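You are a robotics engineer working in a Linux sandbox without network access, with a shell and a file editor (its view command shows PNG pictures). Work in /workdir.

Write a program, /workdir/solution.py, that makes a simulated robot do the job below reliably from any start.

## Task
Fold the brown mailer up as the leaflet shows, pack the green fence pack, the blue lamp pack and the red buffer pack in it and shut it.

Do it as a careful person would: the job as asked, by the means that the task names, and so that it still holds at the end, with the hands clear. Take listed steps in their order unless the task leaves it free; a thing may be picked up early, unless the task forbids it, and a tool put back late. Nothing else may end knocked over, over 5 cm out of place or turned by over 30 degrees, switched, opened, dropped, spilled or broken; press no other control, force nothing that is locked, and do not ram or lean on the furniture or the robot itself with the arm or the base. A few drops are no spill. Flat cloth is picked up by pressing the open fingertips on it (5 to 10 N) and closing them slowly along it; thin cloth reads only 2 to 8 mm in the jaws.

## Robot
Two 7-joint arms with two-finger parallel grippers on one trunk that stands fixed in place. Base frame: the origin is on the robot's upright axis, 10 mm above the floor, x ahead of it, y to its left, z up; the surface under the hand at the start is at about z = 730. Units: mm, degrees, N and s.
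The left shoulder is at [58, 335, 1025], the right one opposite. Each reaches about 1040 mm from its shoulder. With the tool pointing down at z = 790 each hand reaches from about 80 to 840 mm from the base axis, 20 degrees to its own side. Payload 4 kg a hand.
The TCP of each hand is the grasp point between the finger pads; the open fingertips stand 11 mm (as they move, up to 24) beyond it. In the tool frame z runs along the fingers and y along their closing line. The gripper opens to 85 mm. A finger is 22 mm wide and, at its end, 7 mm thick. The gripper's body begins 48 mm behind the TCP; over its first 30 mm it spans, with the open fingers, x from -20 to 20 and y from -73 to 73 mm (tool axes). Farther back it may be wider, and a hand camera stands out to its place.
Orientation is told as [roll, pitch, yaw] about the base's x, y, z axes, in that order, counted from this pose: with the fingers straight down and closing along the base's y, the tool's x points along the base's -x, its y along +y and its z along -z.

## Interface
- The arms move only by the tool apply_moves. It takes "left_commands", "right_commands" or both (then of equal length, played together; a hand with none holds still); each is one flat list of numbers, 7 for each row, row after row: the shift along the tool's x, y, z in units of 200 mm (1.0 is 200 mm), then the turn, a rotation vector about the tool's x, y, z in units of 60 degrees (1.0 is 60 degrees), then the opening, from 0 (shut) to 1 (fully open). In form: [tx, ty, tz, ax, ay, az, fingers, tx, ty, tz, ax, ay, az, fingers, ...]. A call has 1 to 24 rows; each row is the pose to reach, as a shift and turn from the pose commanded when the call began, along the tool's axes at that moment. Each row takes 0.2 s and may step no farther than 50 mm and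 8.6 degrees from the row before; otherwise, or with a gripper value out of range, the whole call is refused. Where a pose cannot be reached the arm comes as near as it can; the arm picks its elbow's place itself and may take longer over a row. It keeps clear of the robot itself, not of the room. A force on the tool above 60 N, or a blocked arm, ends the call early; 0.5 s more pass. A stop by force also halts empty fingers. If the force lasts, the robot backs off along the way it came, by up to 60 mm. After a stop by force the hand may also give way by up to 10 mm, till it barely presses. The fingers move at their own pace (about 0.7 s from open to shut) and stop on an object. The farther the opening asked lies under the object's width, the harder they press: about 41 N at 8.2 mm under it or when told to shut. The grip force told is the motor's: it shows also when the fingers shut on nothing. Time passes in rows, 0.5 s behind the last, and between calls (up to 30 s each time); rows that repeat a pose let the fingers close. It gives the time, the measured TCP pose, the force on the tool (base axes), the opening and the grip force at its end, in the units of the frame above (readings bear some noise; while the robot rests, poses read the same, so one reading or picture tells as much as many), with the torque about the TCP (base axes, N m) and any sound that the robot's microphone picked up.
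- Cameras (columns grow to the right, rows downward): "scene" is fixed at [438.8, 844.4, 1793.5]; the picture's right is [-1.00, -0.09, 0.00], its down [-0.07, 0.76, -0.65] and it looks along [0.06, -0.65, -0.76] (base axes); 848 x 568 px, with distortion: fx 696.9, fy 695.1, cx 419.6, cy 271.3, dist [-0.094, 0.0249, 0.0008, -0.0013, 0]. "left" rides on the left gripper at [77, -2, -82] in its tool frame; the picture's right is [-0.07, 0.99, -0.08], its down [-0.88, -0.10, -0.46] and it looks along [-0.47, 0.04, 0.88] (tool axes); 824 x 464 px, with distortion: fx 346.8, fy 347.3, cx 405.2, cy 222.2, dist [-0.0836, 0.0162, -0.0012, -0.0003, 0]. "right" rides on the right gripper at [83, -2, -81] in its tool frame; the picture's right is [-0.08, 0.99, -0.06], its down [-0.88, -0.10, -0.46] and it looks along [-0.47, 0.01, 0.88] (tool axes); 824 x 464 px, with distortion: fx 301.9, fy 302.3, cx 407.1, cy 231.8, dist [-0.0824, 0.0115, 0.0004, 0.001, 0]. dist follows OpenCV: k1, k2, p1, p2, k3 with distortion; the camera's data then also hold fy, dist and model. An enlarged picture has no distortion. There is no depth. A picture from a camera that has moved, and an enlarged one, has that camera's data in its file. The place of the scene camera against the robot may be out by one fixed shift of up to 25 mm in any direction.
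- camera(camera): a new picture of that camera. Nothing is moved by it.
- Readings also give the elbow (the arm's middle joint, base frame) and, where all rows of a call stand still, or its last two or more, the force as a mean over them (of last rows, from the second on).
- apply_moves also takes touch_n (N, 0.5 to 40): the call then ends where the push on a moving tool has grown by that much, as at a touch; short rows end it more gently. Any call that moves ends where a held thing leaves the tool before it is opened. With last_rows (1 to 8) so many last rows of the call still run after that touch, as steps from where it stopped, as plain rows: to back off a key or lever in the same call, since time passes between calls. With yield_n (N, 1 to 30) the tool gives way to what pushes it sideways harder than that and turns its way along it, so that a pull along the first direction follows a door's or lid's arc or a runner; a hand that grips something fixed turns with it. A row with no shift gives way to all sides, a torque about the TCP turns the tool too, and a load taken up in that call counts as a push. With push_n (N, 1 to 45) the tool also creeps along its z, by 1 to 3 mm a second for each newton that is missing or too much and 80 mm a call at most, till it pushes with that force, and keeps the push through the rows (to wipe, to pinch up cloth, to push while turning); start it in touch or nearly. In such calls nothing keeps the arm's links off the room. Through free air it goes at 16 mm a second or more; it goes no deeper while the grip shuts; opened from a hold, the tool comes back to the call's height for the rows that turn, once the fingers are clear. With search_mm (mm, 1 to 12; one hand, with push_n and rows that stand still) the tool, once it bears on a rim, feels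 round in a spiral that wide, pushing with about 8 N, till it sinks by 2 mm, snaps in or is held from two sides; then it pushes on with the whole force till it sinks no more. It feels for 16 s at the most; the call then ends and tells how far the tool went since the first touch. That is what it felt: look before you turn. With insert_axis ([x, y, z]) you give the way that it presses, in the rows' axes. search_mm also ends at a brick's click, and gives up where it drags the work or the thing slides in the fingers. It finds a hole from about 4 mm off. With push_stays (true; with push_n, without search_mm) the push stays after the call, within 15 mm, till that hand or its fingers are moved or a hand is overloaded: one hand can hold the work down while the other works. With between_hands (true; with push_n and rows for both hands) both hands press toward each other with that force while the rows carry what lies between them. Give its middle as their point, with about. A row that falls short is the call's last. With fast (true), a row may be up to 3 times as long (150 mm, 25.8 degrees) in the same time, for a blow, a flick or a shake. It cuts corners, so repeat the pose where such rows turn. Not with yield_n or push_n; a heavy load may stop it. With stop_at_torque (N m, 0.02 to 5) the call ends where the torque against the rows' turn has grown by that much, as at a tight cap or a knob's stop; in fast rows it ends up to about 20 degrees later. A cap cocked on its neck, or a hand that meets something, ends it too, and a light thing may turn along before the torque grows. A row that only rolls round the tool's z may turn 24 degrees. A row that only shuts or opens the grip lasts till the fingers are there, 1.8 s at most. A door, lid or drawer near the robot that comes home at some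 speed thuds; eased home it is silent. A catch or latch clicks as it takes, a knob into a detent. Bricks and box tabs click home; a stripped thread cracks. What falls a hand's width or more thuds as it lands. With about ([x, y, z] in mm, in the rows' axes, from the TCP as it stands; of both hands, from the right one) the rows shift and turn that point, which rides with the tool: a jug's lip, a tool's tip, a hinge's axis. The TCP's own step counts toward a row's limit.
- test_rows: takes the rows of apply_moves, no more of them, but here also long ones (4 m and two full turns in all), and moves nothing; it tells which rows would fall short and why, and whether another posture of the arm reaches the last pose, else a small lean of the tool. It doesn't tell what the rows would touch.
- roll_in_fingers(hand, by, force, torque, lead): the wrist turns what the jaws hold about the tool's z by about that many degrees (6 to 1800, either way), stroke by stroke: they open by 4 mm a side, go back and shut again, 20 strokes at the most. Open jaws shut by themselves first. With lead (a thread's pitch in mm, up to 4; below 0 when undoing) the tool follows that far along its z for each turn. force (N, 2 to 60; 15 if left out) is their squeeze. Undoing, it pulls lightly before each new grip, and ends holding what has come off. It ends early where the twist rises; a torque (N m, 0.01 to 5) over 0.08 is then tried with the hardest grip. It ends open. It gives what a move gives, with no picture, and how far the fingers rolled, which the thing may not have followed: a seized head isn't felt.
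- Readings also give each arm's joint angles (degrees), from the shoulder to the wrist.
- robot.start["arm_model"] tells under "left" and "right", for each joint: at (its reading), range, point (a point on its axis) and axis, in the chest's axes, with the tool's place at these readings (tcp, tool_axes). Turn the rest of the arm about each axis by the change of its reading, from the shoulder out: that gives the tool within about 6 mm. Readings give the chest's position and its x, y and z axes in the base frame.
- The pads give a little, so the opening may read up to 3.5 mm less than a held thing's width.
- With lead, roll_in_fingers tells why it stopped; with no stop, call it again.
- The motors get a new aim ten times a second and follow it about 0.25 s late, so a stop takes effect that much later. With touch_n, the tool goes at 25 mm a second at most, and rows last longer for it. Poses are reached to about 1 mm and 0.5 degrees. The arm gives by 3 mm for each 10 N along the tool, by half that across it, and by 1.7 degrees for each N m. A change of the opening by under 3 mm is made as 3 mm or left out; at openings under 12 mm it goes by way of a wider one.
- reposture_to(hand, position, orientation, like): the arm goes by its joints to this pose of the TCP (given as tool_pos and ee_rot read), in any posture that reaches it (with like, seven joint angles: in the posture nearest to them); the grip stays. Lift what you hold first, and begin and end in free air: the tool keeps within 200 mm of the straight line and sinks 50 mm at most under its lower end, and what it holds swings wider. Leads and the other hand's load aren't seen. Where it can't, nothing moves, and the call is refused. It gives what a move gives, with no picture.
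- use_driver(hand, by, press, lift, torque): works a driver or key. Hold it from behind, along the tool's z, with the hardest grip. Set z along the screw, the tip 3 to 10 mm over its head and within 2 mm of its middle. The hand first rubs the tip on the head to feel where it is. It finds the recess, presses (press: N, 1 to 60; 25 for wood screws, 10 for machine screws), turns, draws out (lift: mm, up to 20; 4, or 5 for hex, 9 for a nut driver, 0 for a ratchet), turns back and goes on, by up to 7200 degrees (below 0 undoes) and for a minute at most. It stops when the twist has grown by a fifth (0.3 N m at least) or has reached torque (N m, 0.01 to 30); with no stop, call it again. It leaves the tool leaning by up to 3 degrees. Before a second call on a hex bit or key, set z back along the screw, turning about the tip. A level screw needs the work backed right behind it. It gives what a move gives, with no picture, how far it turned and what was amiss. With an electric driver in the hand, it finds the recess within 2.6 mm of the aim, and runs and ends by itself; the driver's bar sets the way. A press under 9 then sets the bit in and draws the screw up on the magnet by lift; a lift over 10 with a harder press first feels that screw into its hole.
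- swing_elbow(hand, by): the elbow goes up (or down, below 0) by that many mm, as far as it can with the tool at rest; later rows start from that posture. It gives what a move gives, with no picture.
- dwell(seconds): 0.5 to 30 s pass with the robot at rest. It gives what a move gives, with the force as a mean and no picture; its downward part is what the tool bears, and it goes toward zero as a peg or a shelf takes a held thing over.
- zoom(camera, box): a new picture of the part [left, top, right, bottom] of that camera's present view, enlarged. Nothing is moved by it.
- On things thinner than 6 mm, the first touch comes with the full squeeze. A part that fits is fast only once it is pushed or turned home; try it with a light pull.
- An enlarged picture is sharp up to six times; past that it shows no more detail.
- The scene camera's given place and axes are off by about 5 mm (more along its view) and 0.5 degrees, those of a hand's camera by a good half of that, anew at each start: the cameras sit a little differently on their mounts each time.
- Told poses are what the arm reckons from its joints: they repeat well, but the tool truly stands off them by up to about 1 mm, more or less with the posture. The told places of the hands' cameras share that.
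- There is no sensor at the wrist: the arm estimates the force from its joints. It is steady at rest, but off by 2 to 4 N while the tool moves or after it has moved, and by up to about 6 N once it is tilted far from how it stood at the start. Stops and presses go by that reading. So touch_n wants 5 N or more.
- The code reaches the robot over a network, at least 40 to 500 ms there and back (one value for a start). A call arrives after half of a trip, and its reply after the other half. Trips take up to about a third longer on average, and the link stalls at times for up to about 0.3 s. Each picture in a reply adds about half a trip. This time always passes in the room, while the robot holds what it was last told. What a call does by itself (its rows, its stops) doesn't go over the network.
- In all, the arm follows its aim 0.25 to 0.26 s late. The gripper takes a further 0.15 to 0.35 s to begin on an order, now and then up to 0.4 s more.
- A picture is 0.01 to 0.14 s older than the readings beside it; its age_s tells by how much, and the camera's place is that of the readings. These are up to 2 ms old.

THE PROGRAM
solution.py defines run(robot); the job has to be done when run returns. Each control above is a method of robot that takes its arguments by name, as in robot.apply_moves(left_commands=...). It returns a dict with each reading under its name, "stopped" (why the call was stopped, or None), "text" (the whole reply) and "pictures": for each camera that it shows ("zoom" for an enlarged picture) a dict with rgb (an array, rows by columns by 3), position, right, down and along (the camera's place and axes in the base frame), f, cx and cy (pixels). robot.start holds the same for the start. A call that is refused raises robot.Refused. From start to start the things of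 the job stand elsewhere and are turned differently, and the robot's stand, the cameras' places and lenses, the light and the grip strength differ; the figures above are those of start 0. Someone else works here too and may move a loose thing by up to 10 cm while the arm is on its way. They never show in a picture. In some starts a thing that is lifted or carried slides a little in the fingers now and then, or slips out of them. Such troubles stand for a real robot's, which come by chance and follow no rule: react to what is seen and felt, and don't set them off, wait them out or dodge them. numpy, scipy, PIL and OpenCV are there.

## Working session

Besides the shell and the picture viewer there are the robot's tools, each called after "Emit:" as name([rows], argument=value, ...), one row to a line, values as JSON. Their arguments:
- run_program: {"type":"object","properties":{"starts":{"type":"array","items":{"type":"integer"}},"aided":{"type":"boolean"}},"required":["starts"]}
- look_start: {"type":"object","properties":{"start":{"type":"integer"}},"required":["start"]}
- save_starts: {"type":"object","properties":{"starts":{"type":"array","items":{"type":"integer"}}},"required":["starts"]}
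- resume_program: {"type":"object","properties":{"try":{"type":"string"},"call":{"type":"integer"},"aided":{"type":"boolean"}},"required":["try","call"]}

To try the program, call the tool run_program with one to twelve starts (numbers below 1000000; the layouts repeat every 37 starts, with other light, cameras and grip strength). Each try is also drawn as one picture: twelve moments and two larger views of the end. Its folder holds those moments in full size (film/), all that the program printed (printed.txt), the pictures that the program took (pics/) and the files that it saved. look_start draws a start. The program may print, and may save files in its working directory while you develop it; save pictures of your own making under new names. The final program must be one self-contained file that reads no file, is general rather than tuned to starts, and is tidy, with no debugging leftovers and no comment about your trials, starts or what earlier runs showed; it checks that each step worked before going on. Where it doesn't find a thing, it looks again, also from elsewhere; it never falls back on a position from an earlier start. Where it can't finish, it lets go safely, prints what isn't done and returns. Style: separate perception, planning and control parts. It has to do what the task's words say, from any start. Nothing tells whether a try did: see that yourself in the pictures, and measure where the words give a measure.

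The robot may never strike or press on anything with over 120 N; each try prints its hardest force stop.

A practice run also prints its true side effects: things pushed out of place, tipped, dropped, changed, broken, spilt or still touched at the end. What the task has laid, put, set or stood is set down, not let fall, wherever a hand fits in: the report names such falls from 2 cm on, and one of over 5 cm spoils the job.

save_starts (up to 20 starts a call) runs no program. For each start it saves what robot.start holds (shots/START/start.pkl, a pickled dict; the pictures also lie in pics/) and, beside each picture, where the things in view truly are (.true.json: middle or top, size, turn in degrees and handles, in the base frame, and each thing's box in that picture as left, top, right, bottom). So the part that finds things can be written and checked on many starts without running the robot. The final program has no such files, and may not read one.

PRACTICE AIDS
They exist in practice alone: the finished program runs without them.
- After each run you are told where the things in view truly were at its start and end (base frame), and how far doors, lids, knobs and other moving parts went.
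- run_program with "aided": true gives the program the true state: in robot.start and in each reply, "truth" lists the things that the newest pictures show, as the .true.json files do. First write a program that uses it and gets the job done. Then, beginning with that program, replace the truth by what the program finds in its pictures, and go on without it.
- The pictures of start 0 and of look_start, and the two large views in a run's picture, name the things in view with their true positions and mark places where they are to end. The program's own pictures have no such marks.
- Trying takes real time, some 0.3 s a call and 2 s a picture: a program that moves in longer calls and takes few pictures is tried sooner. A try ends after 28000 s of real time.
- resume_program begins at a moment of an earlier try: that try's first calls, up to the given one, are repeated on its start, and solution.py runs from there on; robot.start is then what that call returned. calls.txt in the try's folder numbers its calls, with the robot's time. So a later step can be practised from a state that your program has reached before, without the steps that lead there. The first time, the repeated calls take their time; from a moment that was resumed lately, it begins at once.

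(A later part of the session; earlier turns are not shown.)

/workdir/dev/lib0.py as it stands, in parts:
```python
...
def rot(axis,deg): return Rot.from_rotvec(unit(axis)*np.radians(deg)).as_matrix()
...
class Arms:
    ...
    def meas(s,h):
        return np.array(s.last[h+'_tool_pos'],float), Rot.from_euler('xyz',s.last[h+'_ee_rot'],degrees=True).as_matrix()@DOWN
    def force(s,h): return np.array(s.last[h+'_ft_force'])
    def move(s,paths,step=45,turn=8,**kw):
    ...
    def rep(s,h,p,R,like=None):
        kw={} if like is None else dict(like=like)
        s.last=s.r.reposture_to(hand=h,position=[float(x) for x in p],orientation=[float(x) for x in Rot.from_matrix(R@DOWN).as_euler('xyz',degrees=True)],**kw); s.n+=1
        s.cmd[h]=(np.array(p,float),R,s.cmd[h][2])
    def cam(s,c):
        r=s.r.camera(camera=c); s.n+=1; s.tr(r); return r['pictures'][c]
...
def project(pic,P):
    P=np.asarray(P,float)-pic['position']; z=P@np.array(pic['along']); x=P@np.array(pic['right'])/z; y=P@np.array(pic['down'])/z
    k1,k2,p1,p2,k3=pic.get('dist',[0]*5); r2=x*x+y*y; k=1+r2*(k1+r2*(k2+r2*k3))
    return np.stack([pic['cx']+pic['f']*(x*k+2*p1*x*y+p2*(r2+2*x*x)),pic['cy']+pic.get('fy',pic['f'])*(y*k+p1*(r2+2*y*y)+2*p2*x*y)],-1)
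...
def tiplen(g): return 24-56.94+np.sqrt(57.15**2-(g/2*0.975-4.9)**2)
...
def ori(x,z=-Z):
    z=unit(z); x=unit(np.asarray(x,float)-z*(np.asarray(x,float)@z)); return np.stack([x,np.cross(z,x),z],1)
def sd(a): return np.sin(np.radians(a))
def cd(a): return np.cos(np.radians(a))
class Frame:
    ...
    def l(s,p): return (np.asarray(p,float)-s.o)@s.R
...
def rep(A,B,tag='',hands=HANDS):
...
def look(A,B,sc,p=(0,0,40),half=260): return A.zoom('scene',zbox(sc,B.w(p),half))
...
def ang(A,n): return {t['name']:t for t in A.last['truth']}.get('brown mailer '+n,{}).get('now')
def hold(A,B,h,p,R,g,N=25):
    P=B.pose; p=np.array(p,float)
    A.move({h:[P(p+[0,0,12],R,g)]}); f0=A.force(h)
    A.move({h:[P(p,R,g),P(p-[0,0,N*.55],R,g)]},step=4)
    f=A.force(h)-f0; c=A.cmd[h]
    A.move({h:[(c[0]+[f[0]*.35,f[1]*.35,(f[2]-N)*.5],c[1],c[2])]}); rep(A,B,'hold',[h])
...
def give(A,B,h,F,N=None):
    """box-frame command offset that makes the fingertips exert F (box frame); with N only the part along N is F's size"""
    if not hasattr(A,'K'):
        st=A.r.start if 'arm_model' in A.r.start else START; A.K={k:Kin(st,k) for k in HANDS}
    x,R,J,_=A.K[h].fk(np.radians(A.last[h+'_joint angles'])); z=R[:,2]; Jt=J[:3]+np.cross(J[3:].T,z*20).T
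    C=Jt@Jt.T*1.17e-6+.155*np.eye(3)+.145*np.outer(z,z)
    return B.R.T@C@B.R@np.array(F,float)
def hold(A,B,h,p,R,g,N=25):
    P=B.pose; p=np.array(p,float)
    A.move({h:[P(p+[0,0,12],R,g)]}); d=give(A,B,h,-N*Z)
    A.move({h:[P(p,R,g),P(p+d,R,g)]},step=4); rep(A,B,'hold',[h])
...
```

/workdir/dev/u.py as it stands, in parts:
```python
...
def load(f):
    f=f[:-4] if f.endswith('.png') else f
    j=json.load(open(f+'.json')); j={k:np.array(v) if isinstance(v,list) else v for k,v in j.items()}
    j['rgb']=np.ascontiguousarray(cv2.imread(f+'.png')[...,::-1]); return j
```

```bash
cd /workdir; ls; cat dev/lib0.py; cat dev/e.py; cat dev/mk; cat dev/m.py
```

```text
dev
pics
runs
shots
solution.py
start0
tmp
import numpy as np, cv2
from scipy.spatial.transform import Rotation as Rot
DOWN=np.diag([-1.,1.,-1.])
HANDS=('left','right')
def unit(v):
    v=np.asarray(v,float); return v/np.linalg.norm(v)
def rot(axis,deg): return Rot.from_rotvec(unit(axis)*np.radians(deg)).as_matrix()
def rz(d): return rot([0,0,1],d)
class Short(Exception): pass
class Arms:
    def __init__(s,robot):
        s.r=robot; s.last=robot.start; s.cmd={}; s.n=0; s.T={}
        if 'left_tool_pos' not in s.last: s.last=robot.dwell(seconds=0.5); s.n+=1
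        for h in HANDS:
            p,R=s.meas(h); w=s.last[h+'_width']; s.cmd[h]=(p,R,0 if w<4 else min(85,w))
    def meas(s,h):
        return np.array(s.last[h+'_tool_pos'],float), Rot.from_euler('xyz',s.last[h+'_ee_rot'],degrees=True).as_matrix()@DOWN
    def force(s,h): return np.array(s.last[h+'_ft_force'])
    def move(s,paths,step=45,turn=8,**kw):
        n=max(len(v) for v in paths.values()); rows={h:[] for h in paths}; cur={h:s.cmd[h] for h in paths}
        for i in range(n):
            nxt={h:paths[h][min(i,len(paths[h])-1)] for h in paths}; k=1; rv={}
            for h in paths:
                rv[h]=Rot.from_matrix(cur[h][1].T@nxt[h][1]).as_rotvec()
                k=max(k,int(np.ceil(np.linalg.norm(nxt[h][0]-cur[h][0])/step)),int(np.ceil(np.degrees(np.linalg.norm(rv[h]))/turn)))
            for h in paths:
                for j in range(1,k+1):
                    rows[h].append((cur[h][0]+(nxt[h][0]-cur[h][0])*j/k,cur[h][1]@Rot.from_rotvec(rv[h]*j/k).as_matrix(),nxt[h][2]))
            cur=nxt
        N=len(next(iter(rows.values())))
        for a in range(0,N,24):
            args={}
            for h in paths:
                p0,R0,_=s.cmd[h]; f=[]
                for p,R,g in rows[h][a:a+24]:
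                    f+=list(R0.T@(p-p0)/200)+list(np.degrees(Rot.from_matrix(R0.T@R).as_rotvec())/60)+[min(1,g/85)]
                args[h+'_commands']=[float(x) for x in f]
            s.last=s.r.apply_moves(**args,**kw); s.n+=1
            for h in paths: s.cmd[h]=rows[h][min(a+23,N-1)]
            for l in extra(s.last):
                if not s.last['stopped'] or s.last['stopped'] not in l: print('  !',s.n,l.replace('out of reach, approached as far as the arm can','OOR')[:170])
            for h in paths:
                if h+' hand out of reach' in s.last['text'] and (np.linalg.norm(s.meas(h)[0]-s.cmd[h][0])>3 or np.abs(s.meas(h)[1]-s.cmd[h][1]).max()>.04): raise Short()
            if not s.last['stopped']:
                with open('log.txt','a') as fo:
                    for h in HANDS: fo.write(repr([h,s.cmd[h][0].tolist(),s.cmd[h][1].tolist(),s.meas(h)[0].tolist(),s.meas(h)[1].tolist(),*[np.array(s.last[h+k]).tolist() for k in ('_ft_force','_ft_torque','_joint angles')]])+'\n')
            else:
                print('  stop',s.n,s.last['stopped'][:24 if 'as was asked' in s.last['stopped'] else 200])
                for h in paths: s.cmd[h]=(*s.meas(h),s.cmd[h][2])
                return False
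        return True
    def sync(s,h): s.cmd[h]=(*s.meas(h),s.cmd[h][2])
    def rep(s,h,p,R,like=None):
        kw={} if like is None else dict(like=like)
        s.last=s.r.reposture_to(hand=h,position=[float(x) for x in p],orientation=[float(x) for x in Rot.from_matrix(R@DOWN).as_euler('xyz',degrees=True)],**kw); s.n+=1
        s.cmd[h]=(np.array(p,float),R,s.cmd[h][2])
    def cam(s,c):
        r=s.r.camera(camera=c); s.n+=1; s.tr(r); return r['pictures'][c]
    def tr(s,r):
        s.new={t['name']:t for t in r.get('truth',[])}; s.T.update(s.new)
    def zoom(s,c,box):
        r=s.r.zoom(camera=c,box=[int(x) for x in box]); s.n+=1; s.tr(r); return r['pictures']['zoom']
def project(pic,P):
    P=np.asarray(P,float)-pic['position']; z=P@np.array(pic['along']); x=P@np.array(pic['right'])/z; y=P@np.array(pic['down'])/z
    k1,k2,p1,p2,k3=pic.get('dist',[0]*5); r2=x*x+y*y; k=1+r2*(k1+r2*(k2+r2*k3))
    return np.stack([pic['cx']+pic['f']*(x*k+2*p1*x*y+p2*(r2+2*x*x)),pic['cy']+pic.get('fy',pic['f'])*(y*k+p1*(r2+2*y*y)+2*p2*x*y)],-1)
def zbox(pic,P,half):
    c=project(pic,P); d=(np.asarray(P)-pic['position'])@np.array(pic['along']); h,w=pic['rgb'].shape[:2]
    a=min(half*pic['f']/d,w/2); b=a*h/w; x=np.clip(c[0],a,w-a); y=np.clip(c[1],b,h-b)
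    return [x-a,y-b,x+a,y+b]
np.set_printoptions(precision=1,suppress=True,linewidth=200)
def tiplen(g): return 24-56.94+np.sqrt(57.15**2-(g/2*0.975-4.9)**2)
U,V,Z=np.eye(3)
def ori(x,z=-Z):
    z=unit(z); x=unit(np.asarray(x,float)-z*(np.asarray(x,float)@z)); return np.stack([x,np.cross(z,x),z],1)
def sd(a): return np.sin(np.radians(a))
def cd(a): return np.cos(np.radians(a))
class Frame:
    def __init__(s,o,yaw): s.o=np.array(o,float); s.yaw=yaw; s.R=rz(yaw)
    def w(s,p): return s.o+np.asarray(p,float)@s.R.T
    def l(s,p): return (np.asarray(p,float)-s.o)@s.R
    def pose(s,p,R,g=0,off=(0,0,0)):
        R=s.R@R; return (s.w(p)-R@(np.array(off,float)+[0,0,tiplen(g)]),R,g)
    def tip(s,A,h):
        p,R=A.meas(h); return s.l(p+R[:,2]*tiplen(A.last[h+'_width']))
SH={'front wall':'F','back wall':'B','lid':'lid','left front ear':'lfe','right front ear':'rfe','left back ear':'lbe','right back ear':'rbe','left outer wall':'lo','right outer wall':'ro','left wall top':'lt','right wall top':'rt','left inner wall':'li','right inner wall':'ri','left lid wing':'lw','right lid wing':'rw'}
def rep(A,B,tag='',hands=HANDS):
    s=f'{A.n} {tag}:'
    for h in hands: s+=f" {h[0].upper()}{B.tip(A,h)} f{np.round(A.force(h)@B.R).astype(int)}"
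    for t in A.last.get('truth',[]):
        if t['name']=='brown mailer': s+=f" box{np.round(B.l(t['centre'])).astype(int)}{t['yaw']-B.yaw:.0f}/{t['tilt']}"
        if 'now' in t and abs(t['now'])>0.6: s+=f" {SH.get(t['name'][13:],t['name'][13:])}={t['now']:.0f}"
    for k in A.last:
        if 'sound' in k or 'heard' in k: s+=f' [{A.last[k]}]'
    print(' '.join(s.split()))
def look(A,B,sc,p=(0,0,40),half=260): return A.zoom('scene',zbox(sc,B.w(p),half))
def dwell(A,t):
    A.last=A.r.dwell(seconds=t); A.n+=1
def ang(A,n): return {t['name']:t for t in A.last['truth']}.get('brown mailer '+n,{}).get('now')
def hold(A,B,h,p,R,g,N=25):
    P=B.pose; p=np.array(p,float)
    A.move({h:[P(p+[0,0,12],R,g)]}); f0=A.force(h)
    A.move({h:[P(p,R,g),P(p-[0,0,N*.55],R,g)]},step=4)
    f=A.force(h)-f0; c=A.cmd[h]
    A.move({h:[(c[0]+[f[0]*.35,f[1]*.35,(f[2]-N)*.5],c[1],c[2])]}); rep(A,B,'hold',[h])
def extra(r): return [l for l in r['text'].split('\n') if not l.startswith(('t:','left_','right_','chest')) and 'joints allow' not in l]
def test(A,paths):
    args={}
    for h in paths:
        p0,R0,_=A.cmd[h]; f=[]
        for p,R,g in paths[h]: f+=list(R0.T@(p-p0)/200)+list(np.degrees(Rot.from_matrix(R0.T@R).as_rotvec())/60)+[min(1,g/85)]
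        args[h+'_commands']=[float(x) for x in f]
    A.n+=1; return A.r.test_rows(**args)
def rod(a,t):
    K=np.array([[0,-a[2],a[1]],[a[2],0,-a[0]],[-a[1],a[0],0]]); return np.eye(3)+np.sin(t)*K+(1-np.cos(t))*K@K
class Kin:
    def __init__(s,start,h):
        m=start['arm_model'][h]; C=np.array(start['chest axes']).T; o=np.array(start['chest position'])
        s.q0=np.radians(m['at']); s.lim=np.radians(m['range']); s.P=np.array(m['point'])@C.T+o; s.A=np.array([unit(a) for a in m['axis']])@C.T; s.tcp=C@m['tcp']+o; s.R=C@np.array(m['tool_axes']).T
    def fk(s,q):
        R=np.eye(3); t=np.zeros(3); P=[];A=[]
        for p,a,d in zip(s.P,s.A,q-s.q0):
            P.append(R@p+t); A.append(R@a); Q=rod(a,d); t=t+R@(p-Q@p); R=R@Q
        P=np.array(P);A=np.array(A); x=R@s.tcp+t
        return x,R@s.R,np.vstack([np.cross(A,x-P).T,A.T]),P
import pickle
def give(A,B,h,F,N=None):
    """box-frame command offset that makes the fingertips exert F (box frame); with N only the part along N is F's size"""
    if not hasattr(A,'K'):
        st=A.r.start if 'arm_model' in A.r.start else START; A.K={k:Kin(st,k) for k in HANDS}
    x,R,J,_=A.K[h].fk(np.radians(A.last[h+'_joint angles'])); z=R[:,2]; Jt=J[:3]+np.cross(J[3:].T,z*20).T
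    C=Jt@Jt.T*1.17e-6+.155*np.eye(3)+.145*np.outer(z,z)
    return B.R.T@C@B.R@np.array(F,float)
def hold(A,B,h,p,R,g,N=25):
    P=B.pose; p=np.array(p,float)
    A.move({h:[P(p+[0,0,12],R,g)]}); d=give(A,B,h,-N*Z)
    A.move({h:[P(p,R,g),P(p+d,R,g)]},step=4); rep(A,B,'hold',[h])
START={'arm_model': {'left': {'at': [-18.47, 22.64, -38.94, 93.03, 14.93, 69.7, 156.72], 'range': [[-175.0, 175.0], [-126.0, 126.0], [-175.0, 175.0], [2.0, 145.0], [-175.0, 175.0], [-117.0, 117.0], [-175.0, 175.0]], 'point': [[60.0, 330.0, -128.4], [58.3, 335.1, 0.0], [133.1, 366.8, 194.2], [208.0, 386.6, 389.9], [385.2, 302.6, 318.9], [476.2, 262.8, 282.1], [475.9, 262.6, 114.6]], 'axis': [[0.0, 0.0, -1.0], [-0.3168, 0.9485, 0.0], [0.3651, 0.122, 0.9229], [0.3037, 0.9215, -0.2419], [0.8595, -0.3746, -0.3478], [0.3994, 0.9168, -0.0004], [-0.001, 0.0, -1.0]], 'slides': [False, False, False, False, False, False, False], 'tcp': [475.8, 262.6, -27.4], 'tool_axes': [[-1.0, 0.0046, 0.001], [0.0046, 1.0, 0.0], [-0.001, 0.0, -1.0]]}, 'right': {'at': [-3.32, 18.19, -39.56, 84.16, 11.59, 81.79, 143.52], 'range': [[-175.0, 175.0], [-126.0, 126.0], [-175.0, 175.0], [2.0, 145.0], [-175.0, 175.0], [-117.0, 117.0], [-175.0, 175.0]], 'point': [[60.0, -330.0, -128.4], [59.7, -335.4, 0.0], [124.9, -345.5, 199.9], [186.9, -344.2, 401.0], [349.1, -216.4, 372.5], [433.3, -153.9, 357.4], [433.2, -153.8, 189.9]], 'axis': [[0.0, 0.0, 1.0], [0.0579, 0.9983, 0.0], [-0.3116, 0.0181, -0.9501], [-0.5595, 0.8046, 0.1988], [-0.7957, -0.5886, 0.1428], [-0.5947, 0.804, 0.0], [0.0, 0.0, 1.0]], 'slides': [False, False, False, False, False, False, False], 'tcp': [433.2, -153.8, 47.9], 'tool_axes': [[-1.0, -0.0002, 0.0], [-0.0002, 1.0, 0.0], [0.0, 0.0, -1.0]]}}, 'chest axes': [[1.0, -0.0001, 0.0], [0.0001, 1.0, 0.0], [0.0, 0.0, 1.0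]], 'chest position': [-0.1, 0.1, 1024.9]}
def scoop(A,B,h,E,n,cam,d,name,F=11,lift=8,Ft=2,roll=28,g=50,tilt=7):
    P=B.pose; E=np.array(E,float); e=np.cross(n,Z); d=np.array(d,float)
    def O(t,r,y): return rot(np.cross(d,n),y)@rot(np.cross(Z,d),r)@rot(e,t)@ori(cam)
    R0=ori(cam); off=R0.T@(-n*g/2-d*7); R=O(tilt,0,-2); z0=7*sd(tilt)
    A.move({h:[P(E-n*12+Z*40,R,g,off),P(E-n*9+Z*6,R,g,off)]}); f0=A.force(h)@B.R
    Fo=lambda: f0-A.force(h)@B.R
    G=lambda f: give(A,B,h,f)
    def at(): return B.l(A.meas(h)[0]+A.meas(h)[1]@(off+[0,0,tiplen(g)]))
    def say(t): print('  ',t,[ang(A,k) for k in name.split(',')],Fo(),at()-E)
    dn=G(-3*Z)
    A.move({h:[P(E+n*k+Z*z0+dn,R,g,off) for k in (-7,-4,-2,0)]+[P(E+Z*z0+dn+G(n*F),R,g,off)]},step=3); say('push')
    C=at(); A.move({h:[P(C+G(n*F),R,g,off)]},step=2); say('push2')
    C=at()+Z*lift
    A.move({h:[P(C+G(n*F+Z*Ft),R,g,off)]},step=2); say('lift')
    A.move({h:[P(C+G(n*F+Z*Ft),O(tilt+5,roll,-2),g,off)]},turn=4,step=4); say('roll')
    A.move({h:[P(C+G(n*F+Z*Ft),O(tilt+5+13*k,roll,-2+22*k),g,off) for k in np.linspace(.2,1,5)]},turn=5); say('under')
    return at,O,off,say,G
def run(robot):
    A=Arms(robot); sc=robot.start['pictures']['scene']; B=Frame([515,-13,741.5],-103); L,W,H=211,134,67
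    P=B.pose; R=ori(-U); u=50; ve=-W/2-H; RL=rot(U,-12)@ori(V)
    A.move({'right':[P([200,ve-20,150],R,40),P([u,ve-20,100],R,40)],'left':[P([-150,0,150],ori(U),85),P([-100,0,100],RL,85)]})
    A.move({'left':[P([0,10,40],RL,85)]}); A.cam('scene')
    hold(A,B,'left',[0,10,5],RL,85,30)
    at,O,off,say,G=scoop(A,B,'right',[u,ve,0],V,-U,U,'front wall',lift=10)
    look(A,B,sc,[u,ve,10],70); A.cam('right'); A.cam('scene')
    C=at(); r=np.hypot(C[1]+W/2-1,C[2]-1.5)
    for a0,a1 in ((12,20),(24,36),(40,52),(56,68)):
        A.move({'right':[P([u,1-W/2-r*cd(a),1.5+r*sd(a)]+G(rot(U,-a)@[0,7,6]),O(25,28,20),50,off) for a in range(a0,a1+1,4)]}); say(a1)
    rep(A,B); look(A,B,sc,[u,ve,30],150); A.cam('scene')
    A.move({'right':[P([u,-W/2-r*cd(a),1.5+r*sd(a)],O(25,28,20),50,off) for a,r in ((55,r),(45,r+5),(42,r+15),(45,r+40))]}); rep(A,B,'rel')
#!/bin/bash
cd /workdir; cat dev/lib0.py dev/e.py > solution.py
cat >> solution.py <<'X'
_run=run
def run(robot):
    try: _run(robot)
    except Short: print('SHORT')
X
python3 -c "import solution"
#!/usr/bin/env python3
"""montage: m.py [run|-] cols width pattern..."""
import sys,glob,os
from PIL import Image, ImageDraw
run=sys.argv[1]; runs=sorted(glob.glob('/workdir/runs/*'),key=lambda s:int(os.path.basename(s).split('_')[0]))
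d=runs[-1] if run=='-' else [r for r in runs if os.path.basename(r).startswith(run)][-1]
cols=int(sys.argv[2]); w=int(sys.argv[3]); fs=[]
for p in sys.argv[4:]:
    if p.startswith('film'): fs+=sorted(glob.glob(f'{d}/film/*.png'))
    elif p[0]=='-': fs+=[f for f in sorted(glob.glob(f'{d}/pics/*.png'))][int(p):]
    elif p[0]=='/': fs+=sorted(glob.glob(f'{d}{p}*.png'))
    else: fs+=sorted(glob.glob(f'{d}/pics/*{p}*.png'))
ims=[Image.open(f).convert('RGB') for f in fs]; ims=[i.resize((w,i.height*w//i.width),Image.LANCZOS) for i in ims]; h=max(i.height for i in ims)
W=Image.new('RGB',(w*min(cols,len(ims)),h*((len(ims)+cols-1)//cols)))
for k,(i,f) in enumerate(zip(ims,fs)):
    ImageDraw.Draw(i).text((3,3),os.path.basename(f)[:-4],fill=(255,255,0)); W.paste(i,(k%cols*w,k//cols*h))
W.save('/workdir/tmp/a.png'); print(d,len(fs))
```

View /workdir/start0/pics/000_scene.png

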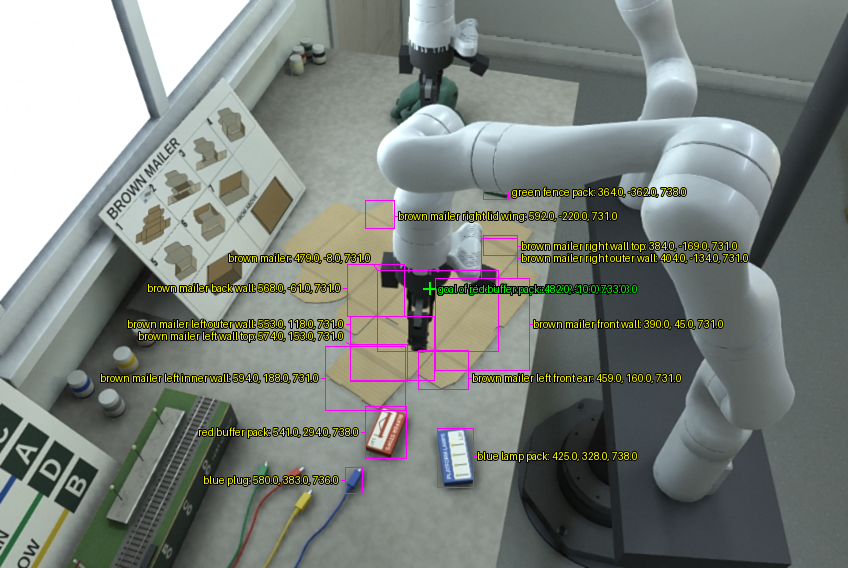

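```bash
cd /workdir; cat tmp/o.py | head -60; cat dev/u.py; ls shots/0 shots/0/pics; python3 -c "
import json
T=json.load(open('shots/0/pics/000_scene.true.json'))
print(type(T)); 
for t in (T if isinstance(T,list) else T.values()):
    print(str(t)[:330])
" | head -30
```

```text
import sys; sys.path.insert(0,'dev')
from lib0 import *; from u import *; import pickle
def frame(T):
    m=T['brown mailer']; d=np.zeros(3)
    for n,t in T.items():
        o=n.replace('right','left')
        if 'right' in n and o in T:
            for k in ('centre','pivot'): e=np.array(t[k])-T[o][k]; d+=e*np.linalg.norm(e)
    return Frame([*m['centre'][:2],m['centre'][2]-1.5],np.degrees(np.arctan2(d[1],d[0])))
if __name__=='__main__':
  for d in sorted(glob.glob('runs/01[23]*')):
    T=pickle.load(open(d+'/T.pkl','rb')); B=frame(T); print(d,B.o,B.yaw,T['brown mailer'])
    for n,t in sorted(T.items()):
        if 'pivot' in t and 'left' not in n: print('  ',n[13:],'c',B.l(t['centre'])[:2],'p',B.l(t['pivot'])[:2],'h',[B.l(h)[:2] for h in t.get('handles',[])],t['shut_open'])
    if '19' not in d: continue
    S=2.4; u,v=np.meshgrid(np.arange(-300,300,1/S),np.arange(370,-170,-1/S)); Pw=B.w(np.stack([u,v,0*u+3],-1)); out=np.zeros(u.shape+(3,),np.uint8)
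    fs=[f for f in sorted(glob.glob(d+'/pics/*.png'))[3:] if 'scene' not in f]
    for f,m in zip(fs,[u<0,u>=0,(u<0)&(v>170),(u>0)&(v>170),(u<0)&(v<-10),(u>0)&(v<-10)]):
        pic=load(f); uv=project(pic,Pw).astype(np.float32); I=cv2.remap(pic['rgb'],uv[...,0],uv[...,1],cv2.INTER_CUBIC); m=m&(I.sum(-1)>0); out[m]=I[m]
    for k in range(-300,400,50):
        for j in range(-150,400,50): cv2.circle(out,(int((k+300)*S),int((370-j)*S)),2,(255,0,0),-1)
    cv2.imwrite('tmp/a.png',out[...,::-1])
import json,cv2,numpy as np,glob,os
def rundir(run='-'):
    runs=sorted(glob.glob('/workdir/runs/*'),key=lambda s:int(os.path.basename(s).split('_')[0]))
    return runs[-1] if run=='-' else [r for r in runs if os.path.basename(r).startswith(run)][-1]
def load(f):
    f=f[:-4] if f.endswith('.png') else f
    j=json.load(open(f+'.json')); j={k:np.array(v) if isinstance(v,list) else v for k,v in j.items()}
    j['rgb']=np.ascontiguousarray(cv2.imread(f+'.png')[...,::-1]); return j
shots/0:
pics
start.pkl

shots/0/pics:
000_left.json
000_left.png
000_left.true.json
000_right.json
000_right.png
000_right.true.json
000_scene.json
000_scene.png
000_scene.true.json
<class 'dict'>
0.0
[{'name': 'brown mailer', 'centre': [479.0, -8.0, 731.0], 'size': [216.0, 132.0, 3.0], 'yaw': -121.0, 'tilt': 0, 'foot_top_z': [730.0, 733.0], 'box': [377, 270, 498, 351]}, {'name': 'green fence pack', 'centre': [364.0, -362.0, 738.0], 'size': [111.0, 53.0, 16.0], 'yaw': 77.0, 'tilt': 0, 'foot_top_z': [730.0, 746.0], 'box': [483
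```

```bash
cd /workdir; cat > tmp/lay.py <<'X'
import sys; sys.path.insert(0,'dev')
from lib0 import *; from u import *; import pickle
ims=[]
for s in range(20):
    T={}
    for c in ('scene','left','right'):
        j=json.load(open(f'shots/{s}/pics/000_{c}.true.json')); 
        for t in [v for v in j.values() if isinstance(v,list)][0]: T[t['name']]=t
    m=T.get('brown mailer'); z=m['centre'][2] if m else 738
    pic=load(f'shots/{s}/pics/000_scene.png'); S=.3
    y,x=np.meshgrid(np.arange(600,-600,-1/S),np.arange(1100,0,-1/S)); uv=project(pic,np.stack([x,y,0*x+z],-1)).astype(np.float32)
    I=cv2.remap(pic['rgb'],uv[...,0],uv[...,1],cv2.INTER_AREA)
    for yy in (335,-335): cv2.circle(I,(int((600-yy)*S),int((1100-58)*S)),4,(255,0,0),-1)
    cv2.putText(I,f"{s} {m and m['centre'][:2]} {m and m['yaw']}",(3,14),0,.5,(255,255,0),1); ims.append(I)
cv2.imwrite('tmp/a.png',np.vstack([np.hstack(ims[i:i+5]) for i in range(0,20,5)])[...,::-1])
X
python3 tmp/lay.py
```

```text
(no output)
```

View /workdir/tmp/a.png

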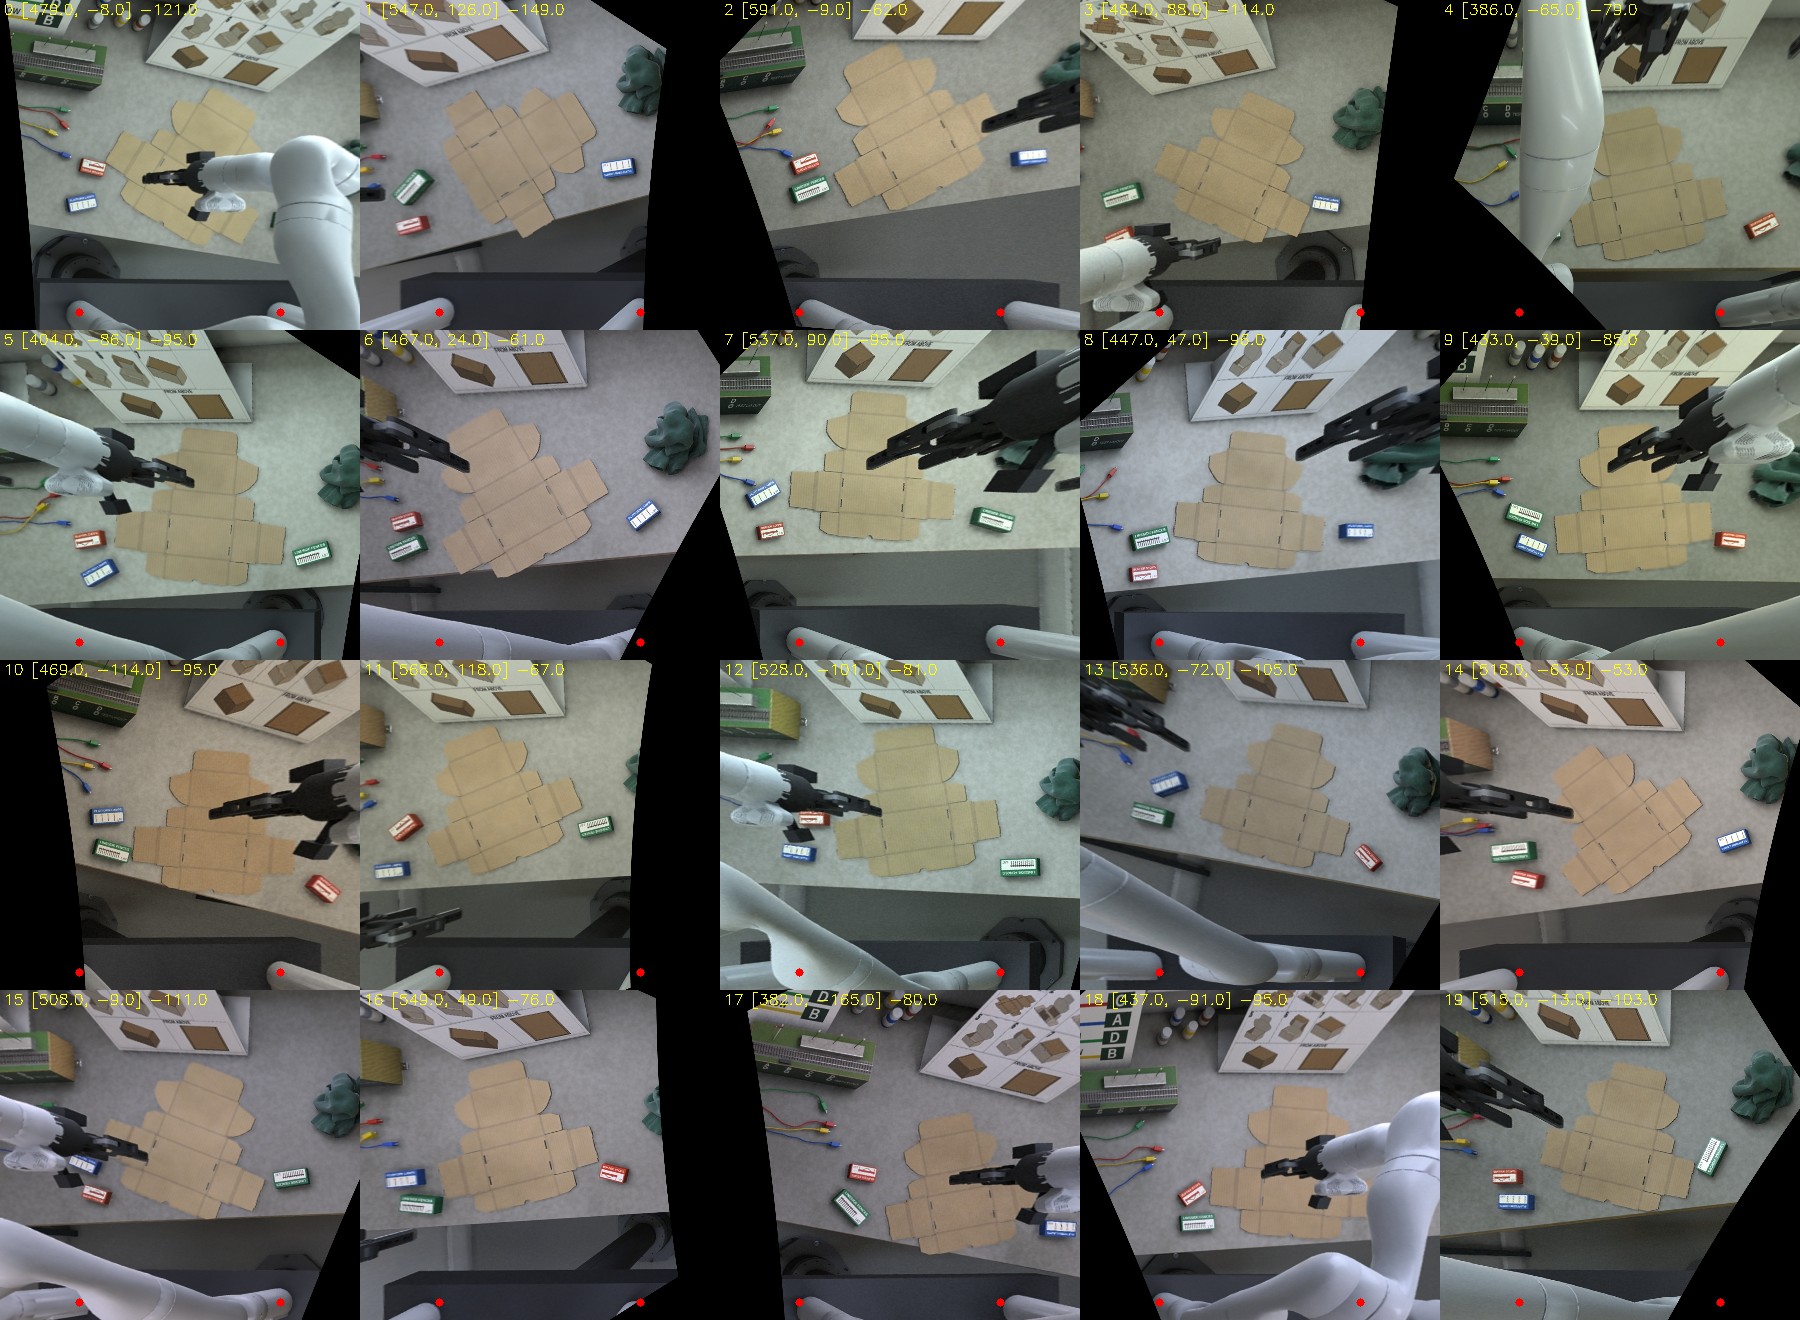

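```bash
cd /workdir
cat > dev/e.py <<'X'
def run(robot):
    A=Arms(robot); sc=robot.start['pictures']['scene']; B=Frame([515,-13,741.5],-103); L,W,H=211,134,67
    P=B.pose; R=ori(-U); u=50; ve=-W/2-H; RL=rot(U,-12)@ori(V); h='right'
    A.move({'right':[P([200,ve-20,150],R,0),P([u,ve-20,100],R,0)],'left':[P([-150,0,150],ori(U),85),P([-100,0,100],RL,85)]})
    A.move({'left':[P([0,10,40],RL,85)]}); A.cam('scene')
    hold(A,B,'left',[0,10,5],RL,85,38)
    off=R.T@(V*7); G=lambda f: give(A,B,h,f); E=np.array([u,ve,0.]); F=17
    A.move({h:[P(E-V*9+Z*8,R,0,off)]}); f0=A.force(h)@B.R
    def at(): return B.l(A.meas(h)[0]+A.meas(h)[1]@(off+[0,0,tiplen(0)]))
    def say(t): print('  ',A.n,t,ang(A,'front wall'),f0-A.force(h)@B.R,at()-E)
    dn=G(-3*Z)
    A.move({h:[P(E+V*k+dn,R,0,off) for k in (-7,-4,-2,0)]+[P(E+dn+G(V*F),R,0,off)]},step=3); say('push')
    C=at(); r=-C[1]-W/2+1
    arc=lambda a,r: np.array([u,1-W/2-r*cd(a),r*sd(a)])
    A.move({h:[P(arc(a,r)+G(rot(U,-a)@[0,F,7*min(1,a/19)]),R,0,off) for a in (0,2,5,9,14,20,27,34,41,48,55)]}); say('arc')
    rep(A,B); look(A,B,sc,[u,ve+30,50],90); A.cam('scene')
    A.move({h:[P(arc(a,r+d),R,0,off) for a,d in ((45,0),(36,0),(34,8),(36,30))]},step=8); say('rel')
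    A.move({'left':[P([0,10,30],RL,85),P([-100,0,150],RL,85)]}); rep(A,B)
X
dev/mk
```

```text
(no output)
```

Emit:
run_program(starts=[19], aided=true)

```text
start 19: the program ran to its end; ended at 26 s after 13 calls; force stops 0; side effects: none; picture: runs/020_start19/film.png
truly, at the start (base frame, mm): brown mailer middle [515.0, -13.0, 743.0], turned -103.0 degrees; green fence pack middle [534.0, -325.0, 749.0], turned 155.0 degrees; brown mailer inside top [519.0, -14.0, 744.0], turned -103.0 degrees; blue lamp pack middle [382.0, 306.0, 750.0], turned 89.0 degrees; red buffer pack middle [464.0, 337.0, 749.0], turned -88.0 degrees; brown mailer left inner wall middle [563.0, 195.0, 743.0], turned to 0.0 degrees (shut 90.0, open 0.0); brown mailer left front ear middle [448.0, 139.0, 743.0], turned to -0.0 degrees (shut 90.0, open 0.0); brown mailer left wall top middle [555.0, 160.0, 743.0], turned to 0.0 degrees (shut 90.0, open 0.0); brown mailer left outer wall middle [546.0, 123.0, 743.0], turned to 0.0 degrees (shut 90.0, open 0.0); blue plug middle [546.0, 464.0, 748.0], turned 102.0 degrees; brown mailer right outer wall middle [484.0, -149.0, 743.0], turned to 0.0 degrees (shut 90.0, open 0.0); brown mailer right wall top middle [475.0, -185.0, 743.0], turned to 0.0 degrees (shut 90.0, open 0.0); brown mailer right front ear middle [388.0, -119.0, 743.0], turned to -0.0 degrees (shut 90.0, open 0.0); brown mailer right inner wall middle [467.0, -220.0, 743.0], turned to 0.0 degrees (shut 90.0, open 0.0); brown mailer left back ear middle [641.0, 94.0, 743.0], turned to 0.0 degrees (shut 90.0, open 0.0); yellow plug middle [578.0, 486.0, 748.0], turned 103.0 degrees
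truly, at the end (base frame, mm): brown mailer middle [513.0, -12.0, 743.0], turned -103.0 degrees; green fence pack middle [534.0, -325.0, 749.0], turned 155.0 degrees; brown mailer inside top [518.0, -13.0, 744.0], turned -103.0 degrees; blue lamp pack middle [382.0, 306.0, 750.0], turned 89.0 degrees; red buffer pack middle [464.0, 337.0, 749.0], turned -88.0 degrees; brown mailer front wall middle [418.0, 10.0, 757.0], turned to 24.7 degrees (shut 90.0, open 0.0); brown mailer right front ear middle [390.0, -120.0, 756.0], turned to 0.0 degrees (shut 90.0, open 0.0); brown mailer left outer wall middle [544.0, 125.0, 743.0], turned to 0.0 degrees (shut 90.0, open 0.0); brown mailer left wall top middle [552.0, 161.0, 743.0], turned to 0.0 degrees (shut 90.0, open 0.0); brown mailer left front ear middle [448.0, 139.0, 756.0], turned to 0.0 degrees (shut 90.0, open 0.0); brown mailer left back ear middle [639.0, 96.0, 743.0], turned to 0.0 degrees (shut 90.0, open 0.0); brown mailer right outer wall middle [483.0, -148.0, 743.0], turned to 0.0 degrees (shut 90.0, open 0.0); brown mailer left inner wall middle [560.0, 196.0, 743.0], turned to 0.0 degrees (shut 90.0, open 0.0); brown mailer right wall top middle [475.0, -184.0, 743.0], turned to -0.0 degrees (shut 90.0, open 0.0); brown mailer back wall middle [612.0, -34.0, 743.0], turned to -0.0 degrees (shut 90.0, open 0.0); brown mailer right inner wall middle [467.0, -220.0, 743.0], turned to 0.0 degrees (shut 90.0, open 0.0)
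truly, parts that move: brown mailer left inner wall turns from 90 (shut) to 0 (open) degrees: 0 at the start, 0 to 0 on the way, 0 at the end; brown mailer left front ear turns from 90 (shut) to 0 (open) degrees: -0 at the start, -0 to -0 on the way, 0 at the end; brown mailer left wall top turns from 90 (shut) to 0 (open) degrees: 0 at the start, 0 to 0 on the way, 0 at the end; brown mailer left outer wall turns from 90 (shut) to 0 (open) degrees: 0 at the start, 0 to 0.1 on the way, 0 at the end; brown mailer right outer wall turns from 90 (shut) to 0 (open) degrees: 0 at the start, 0 to 0 on the way, 0 at the end; brown mailer right wall top turns from 90 (shut) to 0 (open) degrees: 0 at the start, 0 to 0 on the way, -0 at the end; brown mailer right front ear turns from 90 (shut) to 0 (open) degrees: -0 at the start, -0 to -0 on the way, 0 at the end; brown mailer right inner wall turns from 90 (shut) to 0 (open) degrees: 0 at the start, 0 to 0 on the way, 0 at the end
6 hold: L[-0.5 10.3 3.5] f[-1 -1 36] box[0 0 2]0/0
   8 push 0.0 [-0.2 12.5 -0.1] [ 0.4  2.1 -0.2]
   9 arc 54.8 [-1.3 12.3 -8.9] [ 0.7 32.8 53.8]
9 : L[-1.3 11.9 3.3] f[ 0 2 35] R[ 50.8 -108.2 53.9] f[ 1 -11 10] box[0 2 2]1/0 F=55
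   12 rel 24.7 [-0.  -0.4  0.7] [ -0.7 -10.2  56.8]
13 : L[-100.9 -0.5 150.6] f[ 0 -1 -2] R[ 49.2 -150.7 56.3] f[-1 1 1] box[-1 -2 2]0/0 F=25
```

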